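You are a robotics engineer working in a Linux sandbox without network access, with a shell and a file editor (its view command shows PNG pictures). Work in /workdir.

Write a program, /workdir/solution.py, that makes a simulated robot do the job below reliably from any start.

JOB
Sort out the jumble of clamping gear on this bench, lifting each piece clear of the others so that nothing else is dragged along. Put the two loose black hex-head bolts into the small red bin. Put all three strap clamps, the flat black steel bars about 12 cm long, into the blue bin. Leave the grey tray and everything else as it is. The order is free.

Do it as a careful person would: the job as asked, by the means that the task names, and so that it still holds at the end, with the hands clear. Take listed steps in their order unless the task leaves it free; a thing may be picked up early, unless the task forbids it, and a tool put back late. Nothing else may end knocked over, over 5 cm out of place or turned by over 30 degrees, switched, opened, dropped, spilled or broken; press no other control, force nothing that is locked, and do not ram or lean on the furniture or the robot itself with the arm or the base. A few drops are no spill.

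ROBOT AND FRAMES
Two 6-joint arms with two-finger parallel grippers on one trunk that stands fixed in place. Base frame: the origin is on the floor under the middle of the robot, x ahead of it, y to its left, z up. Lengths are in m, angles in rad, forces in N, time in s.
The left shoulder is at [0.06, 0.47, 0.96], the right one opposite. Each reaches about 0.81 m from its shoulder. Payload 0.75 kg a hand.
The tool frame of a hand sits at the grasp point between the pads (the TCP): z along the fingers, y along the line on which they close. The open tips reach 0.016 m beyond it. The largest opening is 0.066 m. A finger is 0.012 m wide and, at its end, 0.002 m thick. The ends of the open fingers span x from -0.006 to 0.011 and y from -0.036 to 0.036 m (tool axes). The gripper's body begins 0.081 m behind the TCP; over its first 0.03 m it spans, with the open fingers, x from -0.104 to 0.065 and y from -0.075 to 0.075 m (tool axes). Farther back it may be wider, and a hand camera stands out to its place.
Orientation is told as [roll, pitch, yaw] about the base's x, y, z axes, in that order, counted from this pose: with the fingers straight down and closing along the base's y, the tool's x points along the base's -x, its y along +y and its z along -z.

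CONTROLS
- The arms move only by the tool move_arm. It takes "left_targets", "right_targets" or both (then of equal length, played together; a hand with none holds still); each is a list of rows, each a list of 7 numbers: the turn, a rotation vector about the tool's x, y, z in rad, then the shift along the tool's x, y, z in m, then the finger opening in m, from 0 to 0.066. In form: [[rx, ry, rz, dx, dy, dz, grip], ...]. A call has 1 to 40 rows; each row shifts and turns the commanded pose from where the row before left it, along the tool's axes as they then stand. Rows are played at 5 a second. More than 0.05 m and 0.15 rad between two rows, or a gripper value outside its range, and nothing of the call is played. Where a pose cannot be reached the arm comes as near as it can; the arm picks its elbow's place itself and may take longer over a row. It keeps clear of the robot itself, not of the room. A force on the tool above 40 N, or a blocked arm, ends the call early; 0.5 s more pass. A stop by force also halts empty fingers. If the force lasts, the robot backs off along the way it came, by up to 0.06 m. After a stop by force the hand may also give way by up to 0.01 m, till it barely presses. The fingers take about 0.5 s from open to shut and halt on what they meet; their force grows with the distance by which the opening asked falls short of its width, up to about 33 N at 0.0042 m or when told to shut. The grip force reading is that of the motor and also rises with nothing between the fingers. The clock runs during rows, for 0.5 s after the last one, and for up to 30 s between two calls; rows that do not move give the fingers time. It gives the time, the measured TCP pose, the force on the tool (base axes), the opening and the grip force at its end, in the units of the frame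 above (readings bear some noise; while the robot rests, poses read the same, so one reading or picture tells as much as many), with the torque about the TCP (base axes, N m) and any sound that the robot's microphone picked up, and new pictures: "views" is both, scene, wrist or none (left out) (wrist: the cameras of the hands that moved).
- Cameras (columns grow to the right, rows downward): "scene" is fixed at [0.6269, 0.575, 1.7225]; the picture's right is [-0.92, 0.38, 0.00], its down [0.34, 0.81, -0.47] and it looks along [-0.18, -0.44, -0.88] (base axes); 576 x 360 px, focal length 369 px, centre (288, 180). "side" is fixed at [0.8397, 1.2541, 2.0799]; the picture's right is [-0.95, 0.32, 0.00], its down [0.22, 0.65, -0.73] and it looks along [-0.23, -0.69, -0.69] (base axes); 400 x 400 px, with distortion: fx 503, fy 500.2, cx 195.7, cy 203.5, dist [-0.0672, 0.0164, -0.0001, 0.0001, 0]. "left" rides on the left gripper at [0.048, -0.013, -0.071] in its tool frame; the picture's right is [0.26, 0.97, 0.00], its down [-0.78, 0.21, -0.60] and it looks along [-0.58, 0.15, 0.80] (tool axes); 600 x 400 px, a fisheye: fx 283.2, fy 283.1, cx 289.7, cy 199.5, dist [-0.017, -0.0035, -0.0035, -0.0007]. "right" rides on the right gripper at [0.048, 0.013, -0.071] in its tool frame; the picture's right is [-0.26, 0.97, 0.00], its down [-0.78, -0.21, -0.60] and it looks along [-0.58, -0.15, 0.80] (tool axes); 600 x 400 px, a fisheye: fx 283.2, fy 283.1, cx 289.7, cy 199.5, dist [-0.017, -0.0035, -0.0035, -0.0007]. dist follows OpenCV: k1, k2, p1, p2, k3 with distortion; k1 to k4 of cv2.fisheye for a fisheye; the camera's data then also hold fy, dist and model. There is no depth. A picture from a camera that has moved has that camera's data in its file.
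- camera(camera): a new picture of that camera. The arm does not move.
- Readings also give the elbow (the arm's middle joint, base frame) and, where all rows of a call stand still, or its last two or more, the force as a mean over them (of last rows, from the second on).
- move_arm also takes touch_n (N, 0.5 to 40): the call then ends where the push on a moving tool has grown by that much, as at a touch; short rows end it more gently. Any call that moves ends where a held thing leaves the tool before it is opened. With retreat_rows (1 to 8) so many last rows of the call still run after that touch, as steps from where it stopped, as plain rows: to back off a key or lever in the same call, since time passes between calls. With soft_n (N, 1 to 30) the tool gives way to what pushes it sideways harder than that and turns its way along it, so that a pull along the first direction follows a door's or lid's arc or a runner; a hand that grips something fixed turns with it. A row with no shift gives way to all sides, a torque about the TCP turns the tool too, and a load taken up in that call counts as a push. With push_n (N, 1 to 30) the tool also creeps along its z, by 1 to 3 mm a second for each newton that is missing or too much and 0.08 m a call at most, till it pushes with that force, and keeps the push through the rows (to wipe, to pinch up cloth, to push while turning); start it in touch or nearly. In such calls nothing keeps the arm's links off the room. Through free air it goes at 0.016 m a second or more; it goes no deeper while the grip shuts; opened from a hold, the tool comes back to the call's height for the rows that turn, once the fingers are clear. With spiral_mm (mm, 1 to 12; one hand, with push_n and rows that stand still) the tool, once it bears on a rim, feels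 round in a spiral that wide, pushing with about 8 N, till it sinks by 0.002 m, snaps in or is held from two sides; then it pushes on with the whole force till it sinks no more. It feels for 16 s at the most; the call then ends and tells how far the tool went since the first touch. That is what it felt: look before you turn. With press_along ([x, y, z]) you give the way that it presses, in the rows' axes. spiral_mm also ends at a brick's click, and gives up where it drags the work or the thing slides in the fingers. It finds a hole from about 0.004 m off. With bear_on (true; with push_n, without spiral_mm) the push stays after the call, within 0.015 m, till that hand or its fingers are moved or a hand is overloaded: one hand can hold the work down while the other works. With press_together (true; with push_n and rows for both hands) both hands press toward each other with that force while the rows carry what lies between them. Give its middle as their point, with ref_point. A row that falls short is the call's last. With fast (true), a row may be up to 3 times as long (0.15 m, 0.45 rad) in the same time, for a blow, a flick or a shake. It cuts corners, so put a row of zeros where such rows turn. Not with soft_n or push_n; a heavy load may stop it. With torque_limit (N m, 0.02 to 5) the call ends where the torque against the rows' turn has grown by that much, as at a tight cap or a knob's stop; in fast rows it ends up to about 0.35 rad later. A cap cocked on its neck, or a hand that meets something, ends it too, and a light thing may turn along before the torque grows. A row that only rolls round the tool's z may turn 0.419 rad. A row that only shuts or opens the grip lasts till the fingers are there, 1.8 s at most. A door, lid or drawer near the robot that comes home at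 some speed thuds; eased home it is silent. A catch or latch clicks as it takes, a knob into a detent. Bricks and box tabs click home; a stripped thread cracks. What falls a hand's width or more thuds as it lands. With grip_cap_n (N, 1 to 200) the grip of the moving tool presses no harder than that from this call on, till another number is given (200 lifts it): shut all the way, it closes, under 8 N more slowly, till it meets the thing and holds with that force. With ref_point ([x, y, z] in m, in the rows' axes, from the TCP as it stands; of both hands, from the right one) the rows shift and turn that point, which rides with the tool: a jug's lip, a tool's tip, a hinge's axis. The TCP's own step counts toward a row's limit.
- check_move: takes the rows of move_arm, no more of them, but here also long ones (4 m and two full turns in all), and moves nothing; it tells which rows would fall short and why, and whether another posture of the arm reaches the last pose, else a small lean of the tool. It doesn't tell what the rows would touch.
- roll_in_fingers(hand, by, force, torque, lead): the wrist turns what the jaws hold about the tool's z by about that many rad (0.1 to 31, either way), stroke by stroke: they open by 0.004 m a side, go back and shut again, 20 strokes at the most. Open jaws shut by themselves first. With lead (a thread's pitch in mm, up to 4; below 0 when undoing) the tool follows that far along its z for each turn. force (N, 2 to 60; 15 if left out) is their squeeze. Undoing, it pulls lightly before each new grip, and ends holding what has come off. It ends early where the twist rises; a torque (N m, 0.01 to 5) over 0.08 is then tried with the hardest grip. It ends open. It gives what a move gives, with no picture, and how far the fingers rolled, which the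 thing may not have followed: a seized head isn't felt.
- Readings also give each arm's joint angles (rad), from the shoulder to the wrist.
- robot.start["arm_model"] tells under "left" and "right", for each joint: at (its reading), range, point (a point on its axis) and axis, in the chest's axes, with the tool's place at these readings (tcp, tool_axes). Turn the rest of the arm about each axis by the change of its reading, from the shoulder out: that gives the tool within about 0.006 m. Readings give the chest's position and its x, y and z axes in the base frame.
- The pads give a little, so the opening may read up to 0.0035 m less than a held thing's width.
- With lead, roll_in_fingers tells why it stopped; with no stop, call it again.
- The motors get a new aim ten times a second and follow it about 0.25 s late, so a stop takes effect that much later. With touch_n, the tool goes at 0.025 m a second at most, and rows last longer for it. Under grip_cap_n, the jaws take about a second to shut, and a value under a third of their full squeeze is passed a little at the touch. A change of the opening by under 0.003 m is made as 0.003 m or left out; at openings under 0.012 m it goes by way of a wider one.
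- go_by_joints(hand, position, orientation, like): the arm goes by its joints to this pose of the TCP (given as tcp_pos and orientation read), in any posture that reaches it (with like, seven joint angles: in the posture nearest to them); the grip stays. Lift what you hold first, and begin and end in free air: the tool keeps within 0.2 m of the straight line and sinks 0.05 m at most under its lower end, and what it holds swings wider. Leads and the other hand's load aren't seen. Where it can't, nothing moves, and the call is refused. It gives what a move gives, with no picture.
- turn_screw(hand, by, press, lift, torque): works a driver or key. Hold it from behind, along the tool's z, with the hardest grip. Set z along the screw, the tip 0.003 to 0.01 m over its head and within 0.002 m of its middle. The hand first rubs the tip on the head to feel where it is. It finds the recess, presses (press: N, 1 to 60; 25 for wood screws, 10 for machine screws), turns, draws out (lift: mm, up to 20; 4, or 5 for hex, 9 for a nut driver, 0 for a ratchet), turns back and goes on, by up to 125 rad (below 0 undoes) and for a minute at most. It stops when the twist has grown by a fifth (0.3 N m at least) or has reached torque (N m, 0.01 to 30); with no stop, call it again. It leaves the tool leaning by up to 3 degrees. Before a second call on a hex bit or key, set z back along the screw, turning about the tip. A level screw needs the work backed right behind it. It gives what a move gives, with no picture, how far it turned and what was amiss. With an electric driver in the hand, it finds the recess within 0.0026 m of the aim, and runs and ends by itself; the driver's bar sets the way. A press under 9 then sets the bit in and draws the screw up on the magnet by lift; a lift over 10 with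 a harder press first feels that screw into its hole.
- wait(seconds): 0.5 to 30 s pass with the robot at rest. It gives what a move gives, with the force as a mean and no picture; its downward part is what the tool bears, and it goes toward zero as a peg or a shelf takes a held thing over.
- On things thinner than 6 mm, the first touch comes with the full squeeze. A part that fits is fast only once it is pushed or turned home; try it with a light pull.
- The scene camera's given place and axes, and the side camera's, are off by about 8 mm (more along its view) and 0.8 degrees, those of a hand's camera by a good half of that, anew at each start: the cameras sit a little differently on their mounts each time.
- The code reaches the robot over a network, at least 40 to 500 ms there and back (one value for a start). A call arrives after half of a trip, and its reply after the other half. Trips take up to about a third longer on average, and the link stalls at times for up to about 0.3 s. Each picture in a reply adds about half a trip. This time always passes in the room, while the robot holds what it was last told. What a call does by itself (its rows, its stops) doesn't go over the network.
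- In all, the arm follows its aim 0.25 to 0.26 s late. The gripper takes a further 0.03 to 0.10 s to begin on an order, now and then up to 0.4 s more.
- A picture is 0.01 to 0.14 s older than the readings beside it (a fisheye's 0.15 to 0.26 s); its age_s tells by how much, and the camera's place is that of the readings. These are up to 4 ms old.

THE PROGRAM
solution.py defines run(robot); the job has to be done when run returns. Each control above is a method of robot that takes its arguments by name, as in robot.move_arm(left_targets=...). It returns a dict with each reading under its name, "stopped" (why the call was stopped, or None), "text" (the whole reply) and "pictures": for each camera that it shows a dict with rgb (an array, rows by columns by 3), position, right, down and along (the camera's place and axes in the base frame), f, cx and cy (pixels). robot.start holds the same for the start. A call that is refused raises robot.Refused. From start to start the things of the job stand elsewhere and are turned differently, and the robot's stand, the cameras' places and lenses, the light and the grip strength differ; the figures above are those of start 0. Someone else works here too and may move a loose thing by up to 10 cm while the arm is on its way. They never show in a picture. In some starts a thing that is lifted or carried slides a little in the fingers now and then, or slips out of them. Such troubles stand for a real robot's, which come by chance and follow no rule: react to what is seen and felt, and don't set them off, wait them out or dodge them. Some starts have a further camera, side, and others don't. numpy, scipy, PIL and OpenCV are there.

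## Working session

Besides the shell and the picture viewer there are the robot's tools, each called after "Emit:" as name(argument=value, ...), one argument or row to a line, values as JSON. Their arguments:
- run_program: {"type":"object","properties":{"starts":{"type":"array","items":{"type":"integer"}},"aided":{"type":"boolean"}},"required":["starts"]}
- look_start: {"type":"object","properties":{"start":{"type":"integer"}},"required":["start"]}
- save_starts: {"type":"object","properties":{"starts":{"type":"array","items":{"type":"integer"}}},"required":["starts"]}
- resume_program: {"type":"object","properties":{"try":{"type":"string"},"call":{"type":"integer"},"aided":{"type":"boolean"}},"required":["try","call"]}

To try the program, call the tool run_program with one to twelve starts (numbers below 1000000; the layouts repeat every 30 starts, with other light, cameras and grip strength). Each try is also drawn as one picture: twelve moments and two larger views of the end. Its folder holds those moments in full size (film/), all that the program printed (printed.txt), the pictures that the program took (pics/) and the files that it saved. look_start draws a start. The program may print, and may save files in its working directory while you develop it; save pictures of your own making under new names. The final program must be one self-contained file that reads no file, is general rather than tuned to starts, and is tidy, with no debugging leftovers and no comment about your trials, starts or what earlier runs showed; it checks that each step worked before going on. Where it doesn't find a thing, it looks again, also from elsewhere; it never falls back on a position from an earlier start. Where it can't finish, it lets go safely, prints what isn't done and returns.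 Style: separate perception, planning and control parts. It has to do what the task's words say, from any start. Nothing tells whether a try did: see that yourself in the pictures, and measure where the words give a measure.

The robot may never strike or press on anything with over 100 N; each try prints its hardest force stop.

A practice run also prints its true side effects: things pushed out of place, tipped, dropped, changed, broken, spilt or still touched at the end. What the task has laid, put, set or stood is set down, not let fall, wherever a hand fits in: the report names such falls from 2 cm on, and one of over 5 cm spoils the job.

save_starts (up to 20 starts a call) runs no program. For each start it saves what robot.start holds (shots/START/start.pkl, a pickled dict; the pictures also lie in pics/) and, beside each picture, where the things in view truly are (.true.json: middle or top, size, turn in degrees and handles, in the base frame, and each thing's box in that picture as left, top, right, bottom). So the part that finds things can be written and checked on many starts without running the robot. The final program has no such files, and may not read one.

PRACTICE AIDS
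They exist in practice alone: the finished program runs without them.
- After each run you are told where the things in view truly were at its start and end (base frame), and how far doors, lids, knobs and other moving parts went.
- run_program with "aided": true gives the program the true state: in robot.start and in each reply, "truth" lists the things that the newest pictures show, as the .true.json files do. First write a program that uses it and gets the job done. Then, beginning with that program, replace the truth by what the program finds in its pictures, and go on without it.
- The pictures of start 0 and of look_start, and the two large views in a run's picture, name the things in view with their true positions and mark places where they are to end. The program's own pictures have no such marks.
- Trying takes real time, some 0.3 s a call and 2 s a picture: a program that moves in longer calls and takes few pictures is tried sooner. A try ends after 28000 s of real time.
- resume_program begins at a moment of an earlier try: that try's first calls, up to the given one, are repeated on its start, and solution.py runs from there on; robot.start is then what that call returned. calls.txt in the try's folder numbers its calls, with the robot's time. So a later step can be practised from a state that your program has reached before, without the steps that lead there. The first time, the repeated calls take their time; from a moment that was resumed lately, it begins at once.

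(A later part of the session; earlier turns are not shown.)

```bash
cd /workdir && cat src/30_view.py src/35_search.py
```

```text
# --------------------------------------------------------------------------------------
# Perception: pictures and edges
# --------------------------------------------------------------------------------------

TINTS = {"dark": [-1, 0, 0], "light": [1, 0, 0], "blue": [0, 1.4, 0], "red": [0, 0, 1.4]}
DIRECTIONS = 12
FISHEYE_RADIUS = 298


def sample(image, pixels):
    """The image's values at an array of (column, row) places."""
    flat = np.clip(pixels.reshape(-1, 2), -1e4, 1e4).astype(np.float32)
    padded = np.concatenate([flat, np.zeros((1024 - len(flat) % 1024, 2), np.float32)])
    values = cv2.remap(image, padded.reshape(-1, 1024, 2), None, cv2.INTER_LINEAR,
                       borderMode=cv2.BORDER_REPLICATE)
    values = values.reshape(len(padded), *image.shape[2:])[:len(flat)]
    return values.reshape(pixels.shape[:-1] + image.shape[2:])


class View:
    """One picture and its lens. Points are given in the camera's frame."""

    def __init__(self, picture):
        self.rgb = np.asarray(picture["rgb"], np.uint8)
        axes = np.array([picture["right"], picture["down"], picture["along"]], float).T
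        self.given_pose = make_pose(picture["position"], Rotation.from_matrix(axes).as_matrix())
        self.pose = self.given_pose
        self.focal = np.array([picture["f"], picture.get("fy", picture["f"])])
        self.centre = np.array([picture["cx"], picture["cy"]])
        self.fisheye = picture.get("model") == "fisheye"
        self.dist = np.asarray(picture.get("dist", np.zeros(5)), float)
        rows, columns = self.rgb.shape[:2]
        self.grid = np.dstack(np.meshgrid(np.arange(columns), np.arange(rows)))
        self.lens_area = np.zeros((rows, columns), bool)
        self.lens_area[3:-3, 3:-3] = True
        if self.fisheye:
            self.lens_area &= np.linalg.norm(self.grid - self.centre, axis=2) < FISHEYE_RADIUS
        self.clear = self.lens_area

    def pixels(self, points):
        k = self.dist
        if self.fisheye:
            off_axis = np.hypot(points[..., :1], points[..., 1:2]) + 1e-12
            angle = np.minimum(np.arctan2(off_axis, points[..., 2:]), 1.4)
            s = angle ** 2
            bent = angle * (1 + s * (k[0] + s * (k[1] + s * (k[2] + s * k[3]))))
            return points[..., :2] * (bent / off_axis) * self.focal + self.centre
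        plane = points[..., :2] / np.maximum(points[..., 2:], 1e-3)
        s = np.minimum((plane ** 2).sum(-1, keepdims=True), 1.0)
        return plane * (1 + s * (k[0] + s * (k[1] + s * k[4]))) * self.focal + self.centre

    def cells(self, pixels):
        rows, columns = self.clear.shape
        return (np.clip(pixels[..., 1] + 0.5, 0, rows - 1).astype(int),
                np.clip(pixels[..., 0] + 0.5, 0, columns - 1).astype(int))

    def shows(self, pixels):
        return self.clear[self.cells(pixels)]

    def cover(self, solids, pose, margin=0):
        """The pixels that solids cover, their pose being given in the camera's frame."""
        mask = np.zeros(self.clear.shape, np.uint8)
        steps = np.linspace(0, 1, 8, endpoint=False)[:, None]
        for solid in solids:
            faces = carry(pose, solid.corners)[solid.hull.simplices][:, :, None]
            rims = self.pixels(faces + (np.roll(faces, -1, 1) - faces) * steps)
            for rim in np.clip(rims, -3000, 3000).round().astype(np.int32):
                cv2.fillPoly(mask, [rim.reshape(-1, 2)], 1)
        disc = cv2.getStructuringElement(cv2.MORPH_ELLIPSE, (2 * margin + 1,) * 2)
        return cv2.dilate(mask, disc) > 0

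    @cached_property
    def layers(self):
        """Brightness, blueness and redness as logarithms, so that contrast ignores exposure."""
        r, g, b = cv2.split(cv2.GaussianBlur(self.rgb.astype(np.float32), (0, 0), 0.7) + 12)
        colour = np.dstack([np.log(2 * b / (r + g)), np.log(2 * r / (g + b))]) * 0.7
        return np.dstack([np.log((r + g + b) / 3), cv2.GaussianBlur(colour, (0, 0), 0.7)])

    @cached_property
    def edge_distances(self):
        """For each direction, how many pixels it is to an edge whose normal lies that way."""
        smooth = cv2.GaussianBlur(self.layers, (0, 0), 0.9 if self.fisheye else 0.4)
        dx, dy = (cv2.Sobel(smooth, cv2.CV_32F, i, 1 - i) / 8 for i in (1, 0))
        strongest = (dx ** 2 + dy ** 2).argmax(2)[..., None]
        dx, dy = (np.take_along_axis(d, strongest, 2)[..., 0] for d in (dx, dy))
        edges = cv2.Canny((dx * 1e4).astype(np.int16), (dy * 1e4).astype(np.int16),
                          130, 300, L2gradient=True) > 0
        way = np.arctan2(dy, dx) / np.pi * DIRECTIONS
        maps = []
        for k in range(DIRECTIONS):
            off = np.abs((way - k + DIRECTIONS / 2) % DIRECTIONS - DIRECTIONS / 2)
            blank = ~(edges & (off < 1.1) & self.clear)
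            maps.append(cv2.distanceTransform(blank.astype(np.uint8), cv2.DIST_L2, 3))
        return np.minimum(maps, 100.0)

    def edge_gaps(self, points, tangents):
        """Pixels from each model edge point to a like edge, and whether the point is in view."""
        pixels = self.pixels(points)
        along = self.pixels(points + 1e-3 * tangents) - pixels
        way = np.round(np.arctan2(along[..., 0], -along[..., 1]) / np.pi * DIRECTIONS)
        cells = self.cells(pixels)
        return self.edge_distances[(way.astype(int) % DIRECTIONS, *cells)], self.clear[cells]


class Outline:
    """The edge points of a shape that a view shows, given what stands in the way."""

    def __init__(self, view, shape, pose, others=()):
        self.view, self.tint = view, shape.tint
        eye = view.pose[:3, 3]
        sight = unit(shape.points - carry(inverse(pose), eye[None]))
        slants = [(face * sight).sum(1) for face in shape.faces]
        first, second = slants[0] < 0, slants[1] < 0
        border = first != second
        kept = border | (shape.sharp & (np.maximum(*slants) < -0.12))
        points, facing = carry(pose, shape.points), kept.sum()
        kept &= view.shows(view.pixels(carry(inverse(view.pose), points)))
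        for (other, at), grown in [((shape, pose), -7e-4)] + [(o, 1e-3) for o in others]:
            index = np.flatnonzero(kept)
            local = carry(inverse(at), np.vstack([eye, points[index]]))
            for solid in other.solids:
                kept[index[solid.hides(local[0], local[1:], grown)]] = False
        self.points, self.border, self.lengthwise = points[kept], border[kept], shape.lengthwise[kept]
        self.share_in_view = kept.sum() / max(facing, 1)
        self.tangents = shape.tangents[kept] @ pose[:3, :3].T
        outward = (shape.faces[0] + shape.faces[1])[kept] @ pose[:3, :3].T
        across = unit(np.cross(self.tangents, self.points - eye))
        self.across = across * np.where((across * outward).sum(1, keepdims=True) < 0, -1, 1)

    def match(self, reach):
        """Pairs each point with an edge of the picture some `reach` pixels from it at most."""
        view = self.view
        to_camera = inverse(view.pose)
        here, ahead, beside = (view.pixels(carry(to_camera, self.points + 1e-4 * step))
                               for step in (0.0, self.tangents, self.across))
        along = unit(ahead - here)
        normal = along[:, ::-1] * [1, -1]
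        scale = ((beside - here) * normal).sum(1) / 1e-4
        normal *= np.sign(scale)[:, None]
        self.pixels, self.normal, self.scale = here, normal, np.abs(scale) + 1e-9

        steps = np.arange(-int(2.5 * reach) - 3, int(2.5 * reach) + 4)
        places = (here[:, None, None] + normal[:, None, None] * steps[:, None, None]
                  + along[:, None, None] * np.array([-1.5, 0, 1.5])[:, None])
        profile = sample(view.layers, places).mean(2)
        fall = (profile[:, :-2] - profile[:, 2:]) / 2
        strength = np.linalg.norm(fall, axis=2)
        left, mid, right = strength[:, :-2], strength[:, 1:-1], strength[:, 2:]
        peak = (mid >= left) & (mid > right) & (mid > 0.014)
        quality = peak * mid / (mid + 0.04)
        if self.tint:
            expected = fall[:, 1:-1] @ TINTS[self.tint] > 0.25 * mid
            quality *= np.where(expected | ~self.border[:, None], 1.0, 0.3)
        offsets = steps[2:-2] + peak * 0.5 * (right - left) / np.maximum(2 * mid - left - right, 1e-9)
        best = np.arange(len(here)), (quality * np.exp(-0.5 * (offsets / reach) ** 2)).argmax(1)
        self.offsets, self.quality = offsets[best], quality[best]
        self.weights = (self.quality / (1 + (self.offsets / reach) ** 2) ** 2
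                        / ((0.8 * reach / self.scale) ** 2 + 0.001 ** 2))
        return self

    def equations(self, origin):
        """How each point crosses its edge as the shape is nudged about origin."""
        return np.hstack([self.across, np.cross(self.points - origin, self.across)])

    def hits(self):
        """For each point, from 0 to 1, how well the picture bears it out."""
        near = np.exp(-0.5 * (self.offsets / (0.9 + 4e-4 * self.scale)) ** 2)
        return near * np.minimum(self.quality / 0.45, 1.0)

    def support(self):
        """From 0 to 1, how well the picture bears the outline out. Sides and ends count alike."""
        hits = self.hits()
        return np.mean([(hits[part].sum() + 1.2) / (part.sum() + 3) for part in (self.lengthwise, ~self.lengthwise)])


def fit_pose(view, shape, pose, spread, others=(), reaches=(5, 3, 2, 1.5, 1.5)):
    """Pulls one shape onto the picture's edges; spread is its doubt in the six ways to move."""
    start = pose
    stiffness = np.diag(np.asarray(spread, float) ** -2)
    for reach in reaches:
        outline = Outline(view, shape, pose, others).match(reach)
        rows = outline.equations(pose[:3, 3])
        weighted = rows.T * outline.weights
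        pull = weighted @ (outline.offsets / outline.scale) - stiffness @ twist_between(start, pose)
        pose = nudged(pose, np.linalg.solve(weighted @ rows + stiffness, pull))
    return pose, Outline(view, shape, pose, others).match(reaches[-1])
# --------------------------------------------------------------------------------------
# Perception: searching pictures for a shape
# --------------------------------------------------------------------------------------

def tint_map(view, tint, pixels_per_metre):
    """For each pixel, from 0 to 1, how well its colour suits a shape."""
    brightness, blueness, redness = cv2.split(view.layers)
    if tint == "dark":
        window = np.ones((int(0.07 * pixels_per_metre) | 1,) * 2, np.uint8)
        measure = (cv2.morphologyEx(brightness, cv2.MORPH_CLOSE, window) - brightness) / 0.55
        measure *= np.maximum(blueness, redness) < 0.45
    elif tint == "light":
        measure = 1.6 + (brightness - np.percentile(brightness, 95)) / 0.4 - 5 * np.abs(blueness)
    elif tint:
        measure = ((blueness if tint == "blue" else redness) - 0.22) / 0.2
    else:
        measure = 2 - np.maximum(blueness, redness) / 0.15
    return np.where(view.clear, np.clip(measure, 0, 1), 0.45)


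def resting_poses(shape, spots, floor, step):
    """Every way in which a shape can rest at the spots, in turns that move its ends by a step."""
    yaws = np.linspace(0, 2 * np.pi, min(int(np.pi * np.ptp(shape.corners[:, 0]) / step), 72), endpoint=False)
    axes = (about(2, yaws)[:, None] @ shape.lies).reshape(-1, 3, 3)
    heights = floor - (axes[:, 2] @ shape.corners.T).min(1).clip(max=0) * (len(shape.lies) > 1)
    return make_pose(spots[:, None] * (1, 1, 0) + heights[:, None] * UP, axes).reshape(-1, 4, 4)


def spots_around(pose, half, step):
    xs, ys = (np.linspace(-h, h, int(2 * h / step) + 2) for h in half)
    return carry(pose, np.dstack([*np.meshgrid(xs, ys), np.zeros((len(ys), len(xs)))]).reshape(-1, 3))


class Search:
    """Finds poses at which a shape agrees with some views, from coarse to fine."""

    def __init__(self, views, shape, near):
        self.views, self.shape = views, shape
        self.scales = [view.focal[0] / np.linalg.norm(view.pose[:3, 3] - near) for view in views]
        self.tints = [tint_map(view, shape.tint, scale) for view, scale in zip(views, self.scales)]
        self.random = np.random.default_rng(0)
        self.chosen = self.random.permutation(len(shape.points))[:130]

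    def colour_scores(self, poses):
        points = carry(poses, self.shape.core).reshape(-1, 3)
        return np.mean([tint[view.cells(view.pixels(carry(inverse(view.pose), points)))]
                        for view, tint in zip(self.views, self.tints)], 0).reshape(len(poses), -1).mean(1)

    def edge_scores(self, poses, tolerance):
        shape, chosen = self.shape, self.chosen
        points, total, count = shape.points[chosen], 0.0, 0.0
        for view, scale in zip(self.views, self.scales):
            eyes = np.einsum("ni,nij->nj", view.pose[:3, 3] - poses[:, :3, 3], poses[:, :3, :3])
            first, second = (eyes @ face[chosen].T > (face[chosen] * points).sum(1) for face in shape.faces)
            kept = (first != second) | (first & shape.sharp[chosen])
            to_camera = inverse(view.pose) @ poses
            groups = (2 * np.arange(len(poses))[:, None] + shape.lengthwise[chosen])[kept]
            gaps, shown = view.edge_gaps(carry(to_camera, points)[kept],
                                         (shape.tangents[chosen] @ to_camera[:, :3, :3].swapaxes(1, 2))[kept])
            closeness = np.exp(-0.5 * (gaps / max(tolerance * scale, 1.2)) ** 2)
            total += np.bincount(groups, closeness * shown, 2 * len(poses))
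            count += np.bincount(groups, np.where(shown, 1.0, 0.2), 2 * len(poses))
        return (total / (count + 2)).reshape(-1, 2).mean(1)

    def distinct(self, poses, scores, gap, count):
        """The best poses, leaving out those that are much like a better one."""
        order = np.argsort(-scores)[:1500]
        marks, kept = carry(poses[order], np.array([self.shape.low, self.shape.high])), []
        while len(order) and len(kept) < count:
            kept.append(order[0])
            apart = np.abs(marks - marks[0]).max((1, 2)) > gap
            order, marks = order[apart], marks[apart]
        return poses[kept]

    def best(self, poses, step, count, tilting=False):
        """Narrows poses that lie a step apart down to a few."""
        colours = self.colour_scores(poses)
        poses = poses[colours >= min(max(np.sort(colours)[-20000:][0], 0.52), colours.max() - 0.1)]
        angle = 1.5 / np.ptp(self.shape.corners[:, 0])
        scatter = np.array([1, 1, 1, angle, angle, angle] if tilting else [1, 1, 0, 0, 0, angle])
        for share, parents in ((0.6, 12 * count), (0.35, 5 * count), (0.2, 2 * count), (0.12, count)):
            scores = np.concatenate([self.edge_scores(part, share * step) * (0.4 + self.colour_scores(part))
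                                     for part in np.array_split(poses, len(poses) // 3000 + 1)])
            best = self.distinct(poses, scores, 1.2 * step, parents)
            twists = self.random.normal(size=(len(best), 30, 6)) * scatter * 0.7 * share * step
            poses = np.concatenate([best, nudged(best[:, None], twists).reshape(-1, 4, 4)])
        return best
```

```bash
cd /workdir && cat src/40_estimate.py src/50_scene.py src/60_arm.py
```

```text
# --------------------------------------------------------------------------------------
# Perception: one joint estimate of where cameras and things are
# --------------------------------------------------------------------------------------

def spread_of(shift, angle):
    return np.array([shift] * 3 + [angle] * 3)


def level_spread(shift, angle):
    """The doubt of a thing that rests on a level face."""
    return np.array([shift, shift, 1e-4, 1e-3, 1e-3, angle])


class Thing:
    def __init__(self, name, shape=None, pose=None):
        self.name, self.shape, self.pose = name, shape, pose


class Estimate:
    """A Kalman filter over the poses of things and cameras, fed with edges."""

    def __init__(self):
        self.slots, self.covariance = {}, np.zeros((0, 0))

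    def place(self, thing, pose, spread):
        """Sets a thing's pose anew and forgets what was known of it."""
        if thing not in self.slots:
            self.slots[thing] = slice(len(self.covariance), len(self.covariance) + 6)
            self.covariance = np.pad(self.covariance, (0, 6))
        self.covariance[self.slots[thing]] = self.covariance[:, self.slots[thing]] = 0
        thing.pose = pose
        self.loosen(thing, spread)

    def loosen(self, thing, spread):
        self.covariance[self.slots[thing], self.slots[thing]] += np.diag(np.square(spread))

    def doubt(self, thing):
        return self.covariance[self.slots[thing], self.slots[thing]]

    def aim(self, view, carrier, mount, outlines):
        """Searches the doubt of the camera's carrier for the pose that explains most edges."""
        points = np.vstack([o.points for o in outlines])
        tangents = np.vstack([o.tangents for o in outlines])
        if len(points) < 30:
            return carrier.pose
        random = np.random.default_rng(0)
        chosen = random.permutation(len(points))[:160]
        root = np.linalg.cholesky(self.doubt(carrier))
        draws = np.vstack([np.zeros(6), 1.2 * random.normal(size=(2500, 6))])
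        for tolerance, scatter in ((5.0, 0.45), (3.5, 0.22), (2.5, 0.1), (2.0, 0.0)):
            poses = nudged(carrier.pose, draws @ root.T)
            to_camera = inverse(poses @ mount)
            gaps, shown = view.edge_gaps(carry(to_camera, points[chosen]),
                                         tangents[chosen] @ to_camera[:, :3, :3].swapaxes(1, 2))
            scores = np.where(shown, np.exp(-0.5 * (gaps / tolerance) ** 2), 0.3).mean(1)
            order = np.argsort(0.002 * (draws ** 2).sum(1) - scores)[:25]
            parents = draws[order]
            draws = np.vstack([parents, parents.repeat(30, 0) + scatter * random.normal(size=(750, 6))])
        return poses[order[0]]

    def absorb(self, view, carrier, mount, first_guess, things, blockers):
        """Fits the camera and the things together to one picture."""
        before = {thing: thing.pose for thing in self.slots if thing.pose is not None}
        size = len(self.covariance)
        change = np.zeros(size)
        change[self.slots[carrier]] = twist_between(carrier.pose, first_guess)
        carrier.pose = first_guess
        for reach in (4, 3, 2, 1.5, 1.5) if view.fisheye else (2.5, 1.5, 1.2, 1.2):
            view.pose = carrier.pose @ mount
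            firmness, pull = np.zeros((size, size)), np.zeros(size)
            for thing in things:
                outline = outline_of(view, thing, blockers).match(reach)
                rows = np.zeros((len(outline.points), size))
                rows[:, self.slots[thing]] = outline.equations(thing.pose[:3, 3])
                rows[:, self.slots[carrier]] = -outline.equations(carrier.pose[:3, 3])
                weighted = rows.T * outline.weights / 3
                firmness += weighted @ rows
                pull += weighted @ (outline.offsets / outline.scale)
            covariance = np.linalg.solve(np.eye(size) + self.covariance @ firmness, self.covariance)
            change = covariance @ (pull + firmness @ change)
            for thing, pose in before.items():
                thing.pose = nudged(pose, change[self.slots[thing]])
        self.covariance = (covariance + covariance.T) / 2
        view.pose = carrier.pose @ mount


def outline_of(view, thing, blockers):
    others = [(b.shape, b.pose) for b in blockers if b is not thing]
    return Outline(view, thing.shape, thing.pose, others)


def find_mount(view, nominal, opening):
    """Where a hand's camera truly sits on the tool, from where it shows the fingers."""
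    fingers = finger_shape(opening)
    view.pose = nominal
    outline = Outline(view, fingers, np.eye(4))
    steps = np.linspace(-0.016, 0.016, 19)
    shifts, to_camera = box(steps, steps, steps), inverse(nominal)
    gaps, shown = view.edge_gaps(carry(to_camera, outline.points[::3] + shifts[:, None]),
                                 outline.tangents[::3] @ to_camera[:3, :3].T)
    scores = (np.exp(-0.5 * (gaps / 3.5) ** 2) * shown).mean(1) - 200 * (shifts ** 2).sum(1)
    fits = [fit_pose(view, fingers, make_pose(shifts[i]), spread_of(0.004, 0.006))
            for i in np.argsort(-scores)[:5]]
    pose, outline = max(fits, key=lambda fit: fit[1].hits().sum())
    return inverse(pose) @ nominal, outline.hits().mean()
# --------------------------------------------------------------------------------------
# Perception: the scene, kept up to date picture by picture
# --------------------------------------------------------------------------------------

class HandCamera(Thing):
    """A camera that rides on a tool. Its pose is the true pose of that tool."""

    def __init__(self, side, picture, reading, opening):
        super().__init__(side)
        self.view, self.reading = View(picture), reading
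        self.mount, _ = find_mount(self.view, inverse(reading) @ self.view.given_pose, opening)
        self.mask(self.view, opening, None)

    def mask(self, view, opening, load):
        to_camera = inverse(self.mount)
        view.clear = view.lens_area & ~view.cover(finger_shape(opening).solids, to_camera, 4)
        if load:
            view.clear &= ~view.cover(load.shape.solids, to_camera @ load.pose, 6)


class Scene:
    def __init__(self):
        self.estimate, self.things = Estimate(), []

    def all(self, shape):
        return [thing for thing in self.things if thing.shape is shape]

    def obstacles(self, but=None):
        return [thing for thing in self.things if thing.shape.solids and thing is not but]

    def add(self, thing, pose, spread):
        self.estimate.place(thing, pose, spread)
        if thing not in self.things:
            self.things.append(thing)

    def see_from_hand(self, camera, picture, reading, opening, load, watched=()):
        """Takes in a picture, and tells the twist from the tool's reading to its true pose."""
        view = View(picture)
        if camera.pose is None:
            self.estimate.place(camera, reading, spread_of(0.006, 0.05))
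        shift, angle = gap_between(camera.reading, reading)
        travel = min(shift + 0.1 * angle, 0.3)
        self.estimate.loosen(camera, spread_of(0.001 + 0.01 * travel, 0.005 + 0.06 * travel))
        camera.pose, camera.reading = nudged(reading, twist_between(camera.reading, camera.pose)), reading
        camera.mask(view, opening, load)
        view.pose = camera.pose @ camera.mount
        things = self.things
        guess = self.estimate.aim(view, camera, camera.mount, [outline_of(view, t, things) for t in things])
        self.estimate.absorb(view, camera, camera.mount, guess, things, things)
        self.view = view
        return twist_between(reading, camera.pose)
# --------------------------------------------------------------------------------------
# Planning: what an arm reaches
# --------------------------------------------------------------------------------------

SWIVEL, UPPER, ELBOW = range(3)
STRETCHED = 0.8  # elbow bend under which the joints' friction reads as a large force


class ArmModel:
    """Joints in order: swivel, upper arm, elbow, forearm roll, wrist bend, tool roll.

    Upper arm and elbow lower the tool as they grow. offset is the twist that leads from
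    the tool's pose by the joints to its true pose.
    """

    def __init__(self, start, side):
        model = start["arm_model"][side]
        shoulder, elbow, wrist = np.array(model["point"])[[1, 3, 5]]
        self.shoulder, self.offset = shoulder + start["chest position"], np.zeros(6)
        self.upper, self.fore, self.hand = (
            np.linalg.norm(v) for v in (elbow - shoulder, wrist - elbow, model["tcp"] - wrist))
        ahead = np.cross(model["axis"][1], UP)
        crank = np.arctan2((elbow - shoulder) @ ahead, (elbow - shoulder) @ UP) - model["at"][1]
        self.limits = np.delete(np.array(model["range"]), 2, axis=0)
        self.limits[UPPER] = 0.2, self.limits[UPPER, 1] + crank  # chucks hang behind the shoulders
        self.limits[ELBOW] = 0.2, self.limits[ELBOW, 1] - crank
        self.limits[4, 0] = 0.2  # a straight wrist would make both rolls swing

    def joints(self, poses):
        """The joint angles for tool poses, with the elbow up. Out of reach, it is straight."""
        poses = nudged(poses, -self.offset)
        wrist = poses[..., :3, 3] - self.hand * poses[..., :3, 2] - self.shoulder
        cosine = ((wrist ** 2).sum(-1) - self.upper ** 2 - self.fore ** 2) / (2 * self.upper * self.fore)
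        elbow = np.arccos(np.clip(cosine, -1, 1))
        upper = (np.arctan2(np.hypot(wrist[..., 0], wrist[..., 1]), wrist[..., 2])
                 - np.arctan2(self.fore * np.sin(elbow), self.upper + self.fore * np.cos(elbow)))
        return self.with_wrist(np.arctan2(wrist[..., 1], wrist[..., 0]), upper, elbow, poses[..., :3, :3])

    @staticmethod
    def with_wrist(swivel, upper, elbow, axes):
        r = about(1, -upper - elbow) @ about(2, -swivel) @ axes
        return np.stack([swivel, upper, elbow, np.arctan2(r[..., 1, 2], r[..., 0, 2]),
                         np.arccos(np.clip(r[..., 2, 2], -1, 1)),
                         np.arctan2(r[..., 2, 1], -r[..., 2, 0])], -1)

    @staticmethod
    def tool_axes(joints):
        swivel, upper, elbow, roll, bend, twist = np.moveaxis(joints, -1, 0)
        return (about(2, swivel) @ about(1, upper + elbow)
                @ about(2, roll) @ about(1, bend) @ about(2, twist))

    def tool_pose(self, joints):
        swivel, upper, elbow = np.moveaxis(joints, -1, 0)[:3]
        links = self.upper * about(1, upper) + self.fore * about(1, upper + elbow)
        axes = self.tool_axes(joints)
        position = self.shoulder + (about(2, swivel) @ links + self.hand * axes)[..., 2]
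        return nudged(make_pose(position, axes), self.offset)

    def leeway(self, joints):
        """The angle that is left to the nearest end of a joint's range."""
        return np.minimum(joints - self.limits[:, 0], self.limits[:, 1] - joints).min(-1)

    def strain(self, joints):
        """A cost for postures near the ends of the arm's reach; infinite beyond them."""
        leeway = self.leeway(joints)
        stretch = np.maximum(STRETCHED + 0.05 - joints[..., ELBOW], 0)
        return np.where(leeway > 0, np.maximum(1 - leeway / 0.2, 0) ** 2 + 3 * stretch ** 2, np.inf)

    def hand_in_plane(self, joints):
        """From the wrist to the tool in the arm's plane, as a complex number: up, and outward."""
        axes = about(2, -joints[..., SWIVEL]) @ self.tool_axes(joints)
        return self.hand * (axes[..., 2, 2] + 1j * axes[..., 0, 2])

    def leaning(self, joints, upper, elbow, lean):
        swivel = joints[..., SWIVEL]
        axes = about(2, swivel) @ about(1, lean) @ about(2, -swivel) @ self.tool_axes(joints)
        return self.with_wrist(swivel, upper, elbow, axes)

    def with_upper_arm(self, joints, least):
        """The same tool position with the upper arm's angle kept above least; the hand leans for it."""
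        upper, elbow, hand = joints[..., UPPER], joints[..., ELBOW], self.hand_in_plane(joints)
        held = np.maximum(upper, least)
        span = (self.upper * (np.exp(1j * upper) - np.exp(1j * held))
                + self.fore * np.exp(1j * (upper + elbow)) + hand)
        cosine = (self.fore ** 2 + abs(span) ** 2 - abs(hand) ** 2) / (2 * self.fore * abs(span))
        slope = np.angle(span) % (2 * np.pi) - np.arccos(np.clip(cosine, -1, 1))
        lean = np.angle((span - self.fore * np.exp(1j * slope)) / hand)
        return np.where((held > upper)[..., None], self.leaning(joints, held, slope - held, lean), joints)

    def raised(self, joints, heights):
        """The tool lifted by the elbow. Where that would come too straight, the hand leans out."""
        upper, elbow, hand = joints[..., UPPER], joints[..., ELBOW], self.hand_in_plane(joints)
        wanted = np.cos(upper + elbow) + heights / self.fore
        slope = np.maximum(np.arccos(np.clip(wanted, -1, 1)), upper + np.minimum(elbow, 0.47))
        rest = (wanted - np.cos(slope)) * self.fore
        lean = np.arccos(np.clip((hand.real + rest) / abs(hand), -1, 1)) - np.angle(hand) % (2 * np.pi)
        return self.leaning(joints, upper, slope - upper, lean * (rest > 1e-6))

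    def stepped(self, path):
        """A path on which a stretched arm moves its upper arm and elbow in turn, rising first.

        Moved against each other there, their friction would add up to a stop on force.
        """
        steps = np.diff(path, axis=0)
        opposed = ((steps[:, UPPER] * steps[:, ELBOW] < -1e-6)
                   & (np.minimum(path[1:, ELBOW], path[:-1, ELBOW]) < STRETCHED))
        parts, first = [path[:1]], 0
        while first < len(steps):
            last = first + 1
            while (opposed[first] and last < len(steps) and opposed[last]
                   and abs(path[last + 1, ELBOW] - path[first, ELBOW]) < 0.17):
                last += 1
            if opposed[first]:
                middle = (path[first] + path[last]) / 2
                top = np.minimum(path[first], path[last])
                parts.append([self.with_wrist(middle[SWIVEL], top[UPPER], top[ELBOW], self.tool_axes(middle))])
            parts.append(path[last:last + 1])
            first = last
        return np.concatenate(parts)
```

```bash
cd /workdir && cat src/65_plan.py
```

```text
# --------------------------------------------------------------------------------------
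# Planning: routes, grasps and places
# --------------------------------------------------------------------------------------

CARRY_HEIGHTS = BENCH_TOP + np.array([0.084, 0.097, 0.112])  # of the lowest point of hand and load
HEIGHT_COSTS = np.array([0.9, 0.3, 0.0])
CLUTTER_HEIGHT = BENCH_TOP + 0.08  # the other things on the bench stay below it
CEILING = BENCH_TOP + 0.4  # the tapping arm's bars run above it
BEST_SIGHT = unit(np.array([-0.32, 0.0, 0.95]))  # from a hand's camera, clear of the fingers
GRIP_POINT = np.array([0.003, 0.0, 0.009])
TIP_BEYOND_GRIP = 0.007
DRAWN_IN = np.array([0.42, 1.75])  # upper arm and elbow
FIRM_DEPTH = 0.013
RELEASE_PLAY = 0.011
HOPELESS = 15.0  # a plan of this cost is not tried
FINGER_POINTS = np.vstack([FINGER.corners[:2], np.linspace(*FINGER.corners[[2, 4]], 18), FINGER.points[::2]])


def finger_points(side, offsets):
    return (FINGER_POINTS + np.multiply.outer(offsets, [[0.0, 1.0, 0.0]])) * (1, side, 1)


def hand_points(opening, load=None):
    """Points on the hand's edges, and on those of a load given in the tool's frame."""
    parts = [HAND.points, HAND.corners, finger_points(1, opening / 2), finger_points(-1, opening / 2)]
    if load is not None:
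        spine = np.linspace(load.shape.low, load.shape.high, 14) * (1, 0, 0)
        parts.append(carry(load.pose, np.vstack([load.shape.corners, load.shape.points[::2], spine])))
    return np.vstack(parts)


def lowest(poses, points):
    return (poses[..., 2, :3] @ points.T).min(-1) + poses[..., 2, 3]


def crowding(points, obstacles):
    """A cost for each cloud of points: 0 in the open, 1 at a touch, steep beyond."""
    cost, flat = np.zeros(points.shape[:-2]), points.reshape(-1, 3)
    columns = np.ascontiguousarray(flat.T)
    for thing in obstacles:
        bulk, margin = thing.shape.bulk, thing.shape.margin
        corners = carry(thing.pose, bulk.corners).T
        near = ((columns > corners.min(1, keepdims=True) - margin)
                & (columns < corners.max(1, keepdims=True) + margin)).all(0)
        gaps = np.full(len(flat), margin)
        gaps[near] = bulk.distance(carry(inverse(thing.pose), flat[near]), margin)
        gap = gaps.reshape(points.shape[:-1]).min(-1)
        cost += ((1 - gap / margin) ** 2 - 1500 * np.minimum(gap, 0)) * margin / 0.008
    return cost


def dense(corners, step=0.07):
    """A path of joint angles through corners, in small steps."""
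    parts = [np.linspace(a, b, int(np.abs(b - a).max() / step) + 2)[1:]
             for a, b in zip(corners, corners[1:])]
    return np.vstack([corners[0]] + parts)


def plumb_path(arm, poses, heights, least_upper=-np.inf):
    """Joint angles at heights straight above tool poses."""
    above = shifted(poses[..., None, :, :], np.multiply.outer(heights, UP))
    return arm.with_upper_arm(arm.joints(above), least_upper)


def least_upper_for(shape, joints):
    """The shoulder can hold and lower a heavy load at a distance, but it cannot raise it."""
    return joints[..., UPPER] if shape.heavy else -np.inf


def plan_route(arm, start, goal, opening, obstacles, load=None):
    """The cost and path of the best way between two postures, above all that is on the bench."""
    points = hand_points(opening, load)
    reaches = [None, start[1:3], goal[1:3]] + ([] if load and load.shape.heavy else [DRAWN_IN])
    best = (np.inf, None)
    for rank, reach in enumerate(reaches):
        if best[0] < 0.15 * rank:
            break
        between = [] if reach is None else [np.r_[end[0], reach, end[3:]] for end in (start, goal)]
        path = dense([start, *between, goal])
        layers = path[:, None].repeat(len(CARRY_HEIGHTS), 1)
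        for _ in range(3):
            layers = arm.raised(layers, np.maximum(CARRY_HEIGHTS - lowest(arm.tool_pose(layers), points), 0))
        costs = HEIGHT_COSTS + arm.strain(layers) + crowding(carry(arm.tool_pose(layers), points[::3]), obstacles)
        path = layers[np.arange(len(path)), minimum_filter1d(costs.argmin(1), 3)]
        path = dense(arm.stepped(dense([start, *path, goal])))
        cost = crowding(carry(arm.tool_pose(path), points), obstacles).max() + 0.15 * rank
        if cost < best[0] and arm.leeway(path).min() > min(arm.leeway(start), 0) - 0.02:
            best = cost, path
    return best


def upright_frame(pose):
    """A frame at a lying piece: x along it, y across the faces to grip, z up."""
    along = pose[:3, 0]
    side = min(pose[:3, 1:3].T, key=lambda axis: abs(axis[2]))
    side = side * np.copysign(1, np.cross(along, side)[2])
    return make_pose(pose[:3, 3], np.c_[along, side, np.cross(along, side)])


class Grasp:
    """One way to take a piece. pose is that of the open hand in the piece's frame.

    A shallow grasp beside a wall serves only to ease the piece out, along the tool's y.
    """

    def __init__(self, cost, shut_pose, width, depth, plays, load):
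        self.cost, self.width, self.depth, self.load = cost, width, depth, load
        self.ease_out = (depth < FIRM_DEPTH) * np.sign(plays[0] - plays[1]) * 0.017
        plays = np.minimum(plays, plays.min() + 0.004)
        self.pose = shut_pose @ make_pose((0, (plays[0] - plays[1]) / 2, 0))
        self.opening = width + plays.sum()


def grasp_options(arm, piece, obstacles):
    """Grasps that the arm reaches and can lift from, best first."""
    frame = upright_frame(piece.pose)
    lie = inverse(frame) @ piece.pose
    waist, bottom = carry(lie, piece.shape.waist), lowest(lie, piece.shape.corners)
    width, top = np.ptp(waist[:, 1]), waist[:, 2].max()
    deepest = max(top - 0.021, bottom + 0.0025)
    tips = [deepest] + [z for z in top - (0.016, 0.01) if z > deepest + 0.003]
    steep = 0.24 if piece.shape.heavy else 0.4  # a flat face, unlike a shank, tips under a sideways lean
    flip, pitch, roll, tip, station = np.array(list(itertools.product(
        (0, np.pi), np.linspace(-0.77, 0.77, 15), np.linspace(-steep, steep, 5), tips,
        (-0.015, 0, 0.015) if piece.shape.heavy else [0]))).T
    centres = waist.mean(0) * (1, 1, 0) + np.c_[station, 0 * tip, tip + TIP_BEYOND_GRIP]
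    square = about(2, flip) @ FINGERS_DOWN @ about(1, pitch)
    held, shut = (make_pose(centres, axes) @ make_pose(-GRIP_POINT)
                  for axes in (square, about(0, roll) @ square))
    poses = frame @ shut
    joints = arm.joints(poses)
    lifts = plumb_path(arm, poses, [0.025, 0.05], least_upper_for(piece.shape, joints[:, None]))
    costs = (0.8 * pitch ** 2 + 0.7 * (roll / steep) ** 2 + 130 * (tip - deepest) + 70 * np.abs(station)
             + arm.strain(joints) + arm.strain(lifts).max(-1))
    kept = np.flatnonzero(np.isfinite(costs))
    poses, costs, held, lifts = poses[kept], costs[kept], held[kept], lifts[kept]

    plays, chosen = np.array([0.004, 0.006, 0.009, 0.012]), []
    for side in (1, -1):
        points = carry(poses[:, None], finger_points(side, width / 2 + plays))
        grounded = np.maximum(frame[2, 3] + bottom + 0.001 - points[..., 2].min(-1), 0)
        tightness = (crowding(points, obstacles).cumsum(-1) + 2 * (1 - plays / plays[-1]) ** 2
                     + (grounded / 0.004) ** 2)
        chosen.append(plays[tightness.argmin(-1)])
        costs = costs + tightness.min(-1)
    body = carry(np.concatenate([poses[:, None], arm.tool_pose(lifts[:, -1:])], 1), HAND.points)
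    costs = costs + crowding(body, obstacles + [piece]).max(-1) + low_body_cost(poses)
    return [Grasp(costs[i], inverse(piece.pose) @ poses[i], width, top - tip[kept[i]], np.array(chosen)[:, i],
                  Thing(piece.name, piece.shape, inverse(held[i]) @ lie))
            for i in np.argsort(costs)[:200]]


def low_body_cost(poses):
    return (np.maximum(CLUTTER_HEIGHT - lowest(poses, HAND.corners), 0) / 0.035) ** 2


def lanes_in(bin_shape, size):
    """Where pieces of a size can lie side by side in a bin, with room for the fingers.

    Each row holds: pattern, lane, x, y, yaw. The lanes of one pattern fit beside each other.
    """
    inner, rows = 2 * (bin_shape.half - WALL), []
    pitch, border = size[1] + 0.016, size[1] / 2 + 0.026
    for pattern, (way, count, skew) in enumerate(itertools.product((0, 1), (2, 3, 4), np.linspace(-0.34, 0.34, 5))):
        slack = (inner[1 - way] - (count - 1) * pitch - 2 * border) / (count + 1)
        if not -0.002 < slack < 0.016:
            continue
        free = (inner[way] - size[0]) / 2 - 0.006
        for lane, along, flip in itertools.product(
                range(count), np.linspace(-free, free, 1 + 2 * round(free / 0.025)), (0, np.pi)):
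            across = (lane - (count - 1) / 2) * (pitch + slack)
            rows.append((pattern, lane, *np.roll((along, across), way), way * np.pi / 2 + flip + skew))
    return np.array(rows)


def place_options(arm, start, load, width, target, obstacles, to_follow, floor):
    """Costs and ways down for the places of a load in a bin, with room for pieces to follow."""
    piece_pose = arm.tool_pose(start) @ load.pose
    lie = inverse(upright_frame(piece_pose)) @ piece_pose
    corners = carry(lie, load.shape.corners)
    foot = np.r_[(corners.min(0) + corners.max(0))[:2] / 2, corners[:, 2].min()]
    lanes = lanes_in(target.shape, np.ptp(corners, axis=0)).repeat(6, 0)
    lean, slant = np.resize(list(itertools.product((0.0, 0.13, 0.26), (0, 1))), (len(lanes), 2)).T
    spots = target.pose @ make_pose(np.c_[lanes[:, 2:4], 0 * lean], about(2, lanes[:, 4]))
    outward = spots[:, :3, 3] - arm.shoulder
    poses = nudged(spots @ make_pose(-foot) @ lie @ inverse(load.pose),
                   np.c_[0 * outward, lean[:, None] * unit(np.cross(outward, UP))])

    # A slanted way enters over the pattern's nearest spot and shifts across under the rim.
    nearest = np.where(lanes[:, :1] == lanes[:, 0], np.linalg.norm(outward, axis=1), np.inf).argmin(1)
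    entry = slant[:, None] * (outward[nearest] - outward)
    poses = shifted(poses[:, None], entry[:, None] * np.array([[1.0], [0.7], [0.0], [0.0]]))
    levels = np.maximum(CARRY_HEIGHTS[0] - np.array([0.0, 0.017, 0.034, 1.0]), floor)
    least, load_points = least_upper_for(load.shape, start), carry(load.pose, load.shape.corners)
    reached = poses
    for _ in range(3):
        poses = shifted(poses, np.multiply.outer(levels - lowest(reached, load_points), UP))
        ways = arm.with_upper_arm(arm.joints(poses), least)
        reached = arm.tool_pose(ways)
    lying = reached[:, -1] @ load.pose @ inverse(lie)
    fall = lying[:, 2, 3] + foot[2] - floor
    costs = (arm.strain(ways).max(-1) + (fall / 0.012) ** 2 + 12 * (1 - lying[:, 2, 2])
             + 0.3 * slant + 0.05 * np.abs(ways[:, 0] - start).sum(-1) + low_body_cost(reached[:, -1]))
    costs[np.ptp(ways, axis=1).max(-1) > 1.0] = np.inf
    points, kept = hand_points(width + RELEASE_PLAY / 2, load), costs < min(costs.min() + 4, HOPELESS)
    rough = np.full(len(lanes), np.inf)
    rough[kept] = costs[kept] + crowding(carry(reached[kept, ::3], points[::6]), obstacles).max(-1)
    keys, lane_of = np.unique(lanes[:, :2], axis=0, return_inverse=True)
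    order = np.argsort(rough)[:kept.sum()]
    kept = np.concatenate([order[lane_of[order] == lane][:3] for lane in range(len(keys))])
    costs = costs[kept] + crowding(carry(reached[kept], points), obstacles).max(-1)

    lane_costs = np.array([costs[lane_of[kept] == lane].min(initial=8.0) for lane in range(len(keys))])
    for lane, key in enumerate(keys):
        others = sorted(lane_costs[(keys[:, 0] == key[0]) & (keys[:, 1] != key[1])])
        costs[lane_of[kept] == lane] += 0.5 * sum((others + [8.0] * to_follow)[:to_follow])
    return costs, ways[kept]


def plan_carry(arm, start, load, width, target, obstacles, to_follow):
    """The cost, the route and the way down that bring a load into its bin, or None.

    Only where the bin's floor has no room is the load laid on what is there already.
    """
    tops = [carry(thing.pose, thing.shape.corners)[:, 2].max() + 0.002
            for thing in obstacles if thing.shape is load.shape and lies_in(thing, target)]
    for storey, floor in enumerate([BENCH_TOP + FLOOR] + sorted(tops)[-1:]):
        costs, ways = place_options(arm, start, load, width, target, obstacles, to_follow, floor)
        best = (HOPELESS, None, None)
        for i in np.argsort(costs)[:8]:
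            if costs[i] < best[0] - 1.5:
                cost, route = plan_route(arm, start, ways[i, 0], width, obstacles, load)
                best = min(best, (cost + costs[i], route, ways[i]), key=lambda plan: plan[0])
        if best[1] is not None:
            return best[0] + storey * HOPELESS, *best[1:]
    return None


def lies_in(thing, container):
    place = (inverse(container.pose) @ thing.pose)[:2, 3]
    return bool((np.abs(place) < container.shape.half - WALL).all())


def plan_grasp(arm, now, piece, target, obstacles, to_follow):
    """The grasp that serves best for the whole way of a piece into its bin, or None."""
    best, tried = (np.inf, None), []
    for grasp in grasp_options(arm, piece, obstacles):
        if grasp.cost > min(best[0], HOPELESS) or best[0] < grasp.cost + 0.35 * len(tried) < HOPELESS:
            break
        if any(np.less(gap_between(grasp.load.pose, other), (0.012, 0.05)).all() for other in tried):
            continue
        tried.append(grasp.load.pose)
        pose = piece.pose @ grasp.pose
        joints = arm.joints(pose)
        lifted = plumb_path(arm, pose, [0.05], least_upper_for(piece.shape, joints))[0]
        plan = plan_carry(arm, lifted, grasp.load, grasp.width, target, obstacles, to_follow)
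        if plan is not None:
            cost = grasp.cost + plan[0] + 0.05 * np.abs(joints - now).sum()
            best = min(best, (cost, grasp), key=lambda option: option[0])
    return best[1]


def plan_look(arm, now, camera, spots, obstacles, earlier):
    """A route to a posture from which the camera sees most of the spots anew, or None."""
    centre = spots.mean(0)
    bearing = np.arctan2(*(centre - arm.shoulder)[1::-1])
    swing, pitch, spin, distance = np.array(list(itertools.product(
        (-0.5, 0.0, 0.5), (0.0, 0.25, 0.5, 0.75), (-0.8, -0.4, 0.0, 0.4, 0.8), (0.19, 0.24, 0.3, 0.4)))).T
    axes = about(2, bearing + swing) @ about(1, -pitch) @ about(2, spin) @ FINGERS_DOWN
    poses = make_pose(centre, axes) @ make_pose(-camera.mount[:3, 3] - distance[:, None] * BEST_SIGHT)
    joints, points, eyes = arm.joints(poses), hand_points(FULL_OPENING), poses @ camera.mount
    shown = camera.view.shows(camera.view.pixels(carry(inverse(eyes), spots))).mean(1)
    costs = (arm.strain(joints) + crowding(carry(poses, points[::3]), obstacles) + 5 * (1 - shown)
             + 5 * distance + 2 * pitch ** 2 + 0.05 * np.abs(joints - now).sum(-1))
    for eye in earlier:
        costs += 3 * np.exp(-((eyes[:, :3, 3] - eye) ** 2).sum(1) / 0.08 ** 2)
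    heights = carry(poses, points)[..., 2]
    costs[(heights.min(1) < CARRY_HEIGHTS[1]) | (heights.max(1) > CEILING)] = np.inf
    for i in np.argsort(costs)[:6]:
        if costs[i] < HOPELESS:
            cost, route = plan_route(arm, now, joints[i], FULL_OPENING, obstacles)
            if cost < HOPELESS / 2:
                return route
    return None
```

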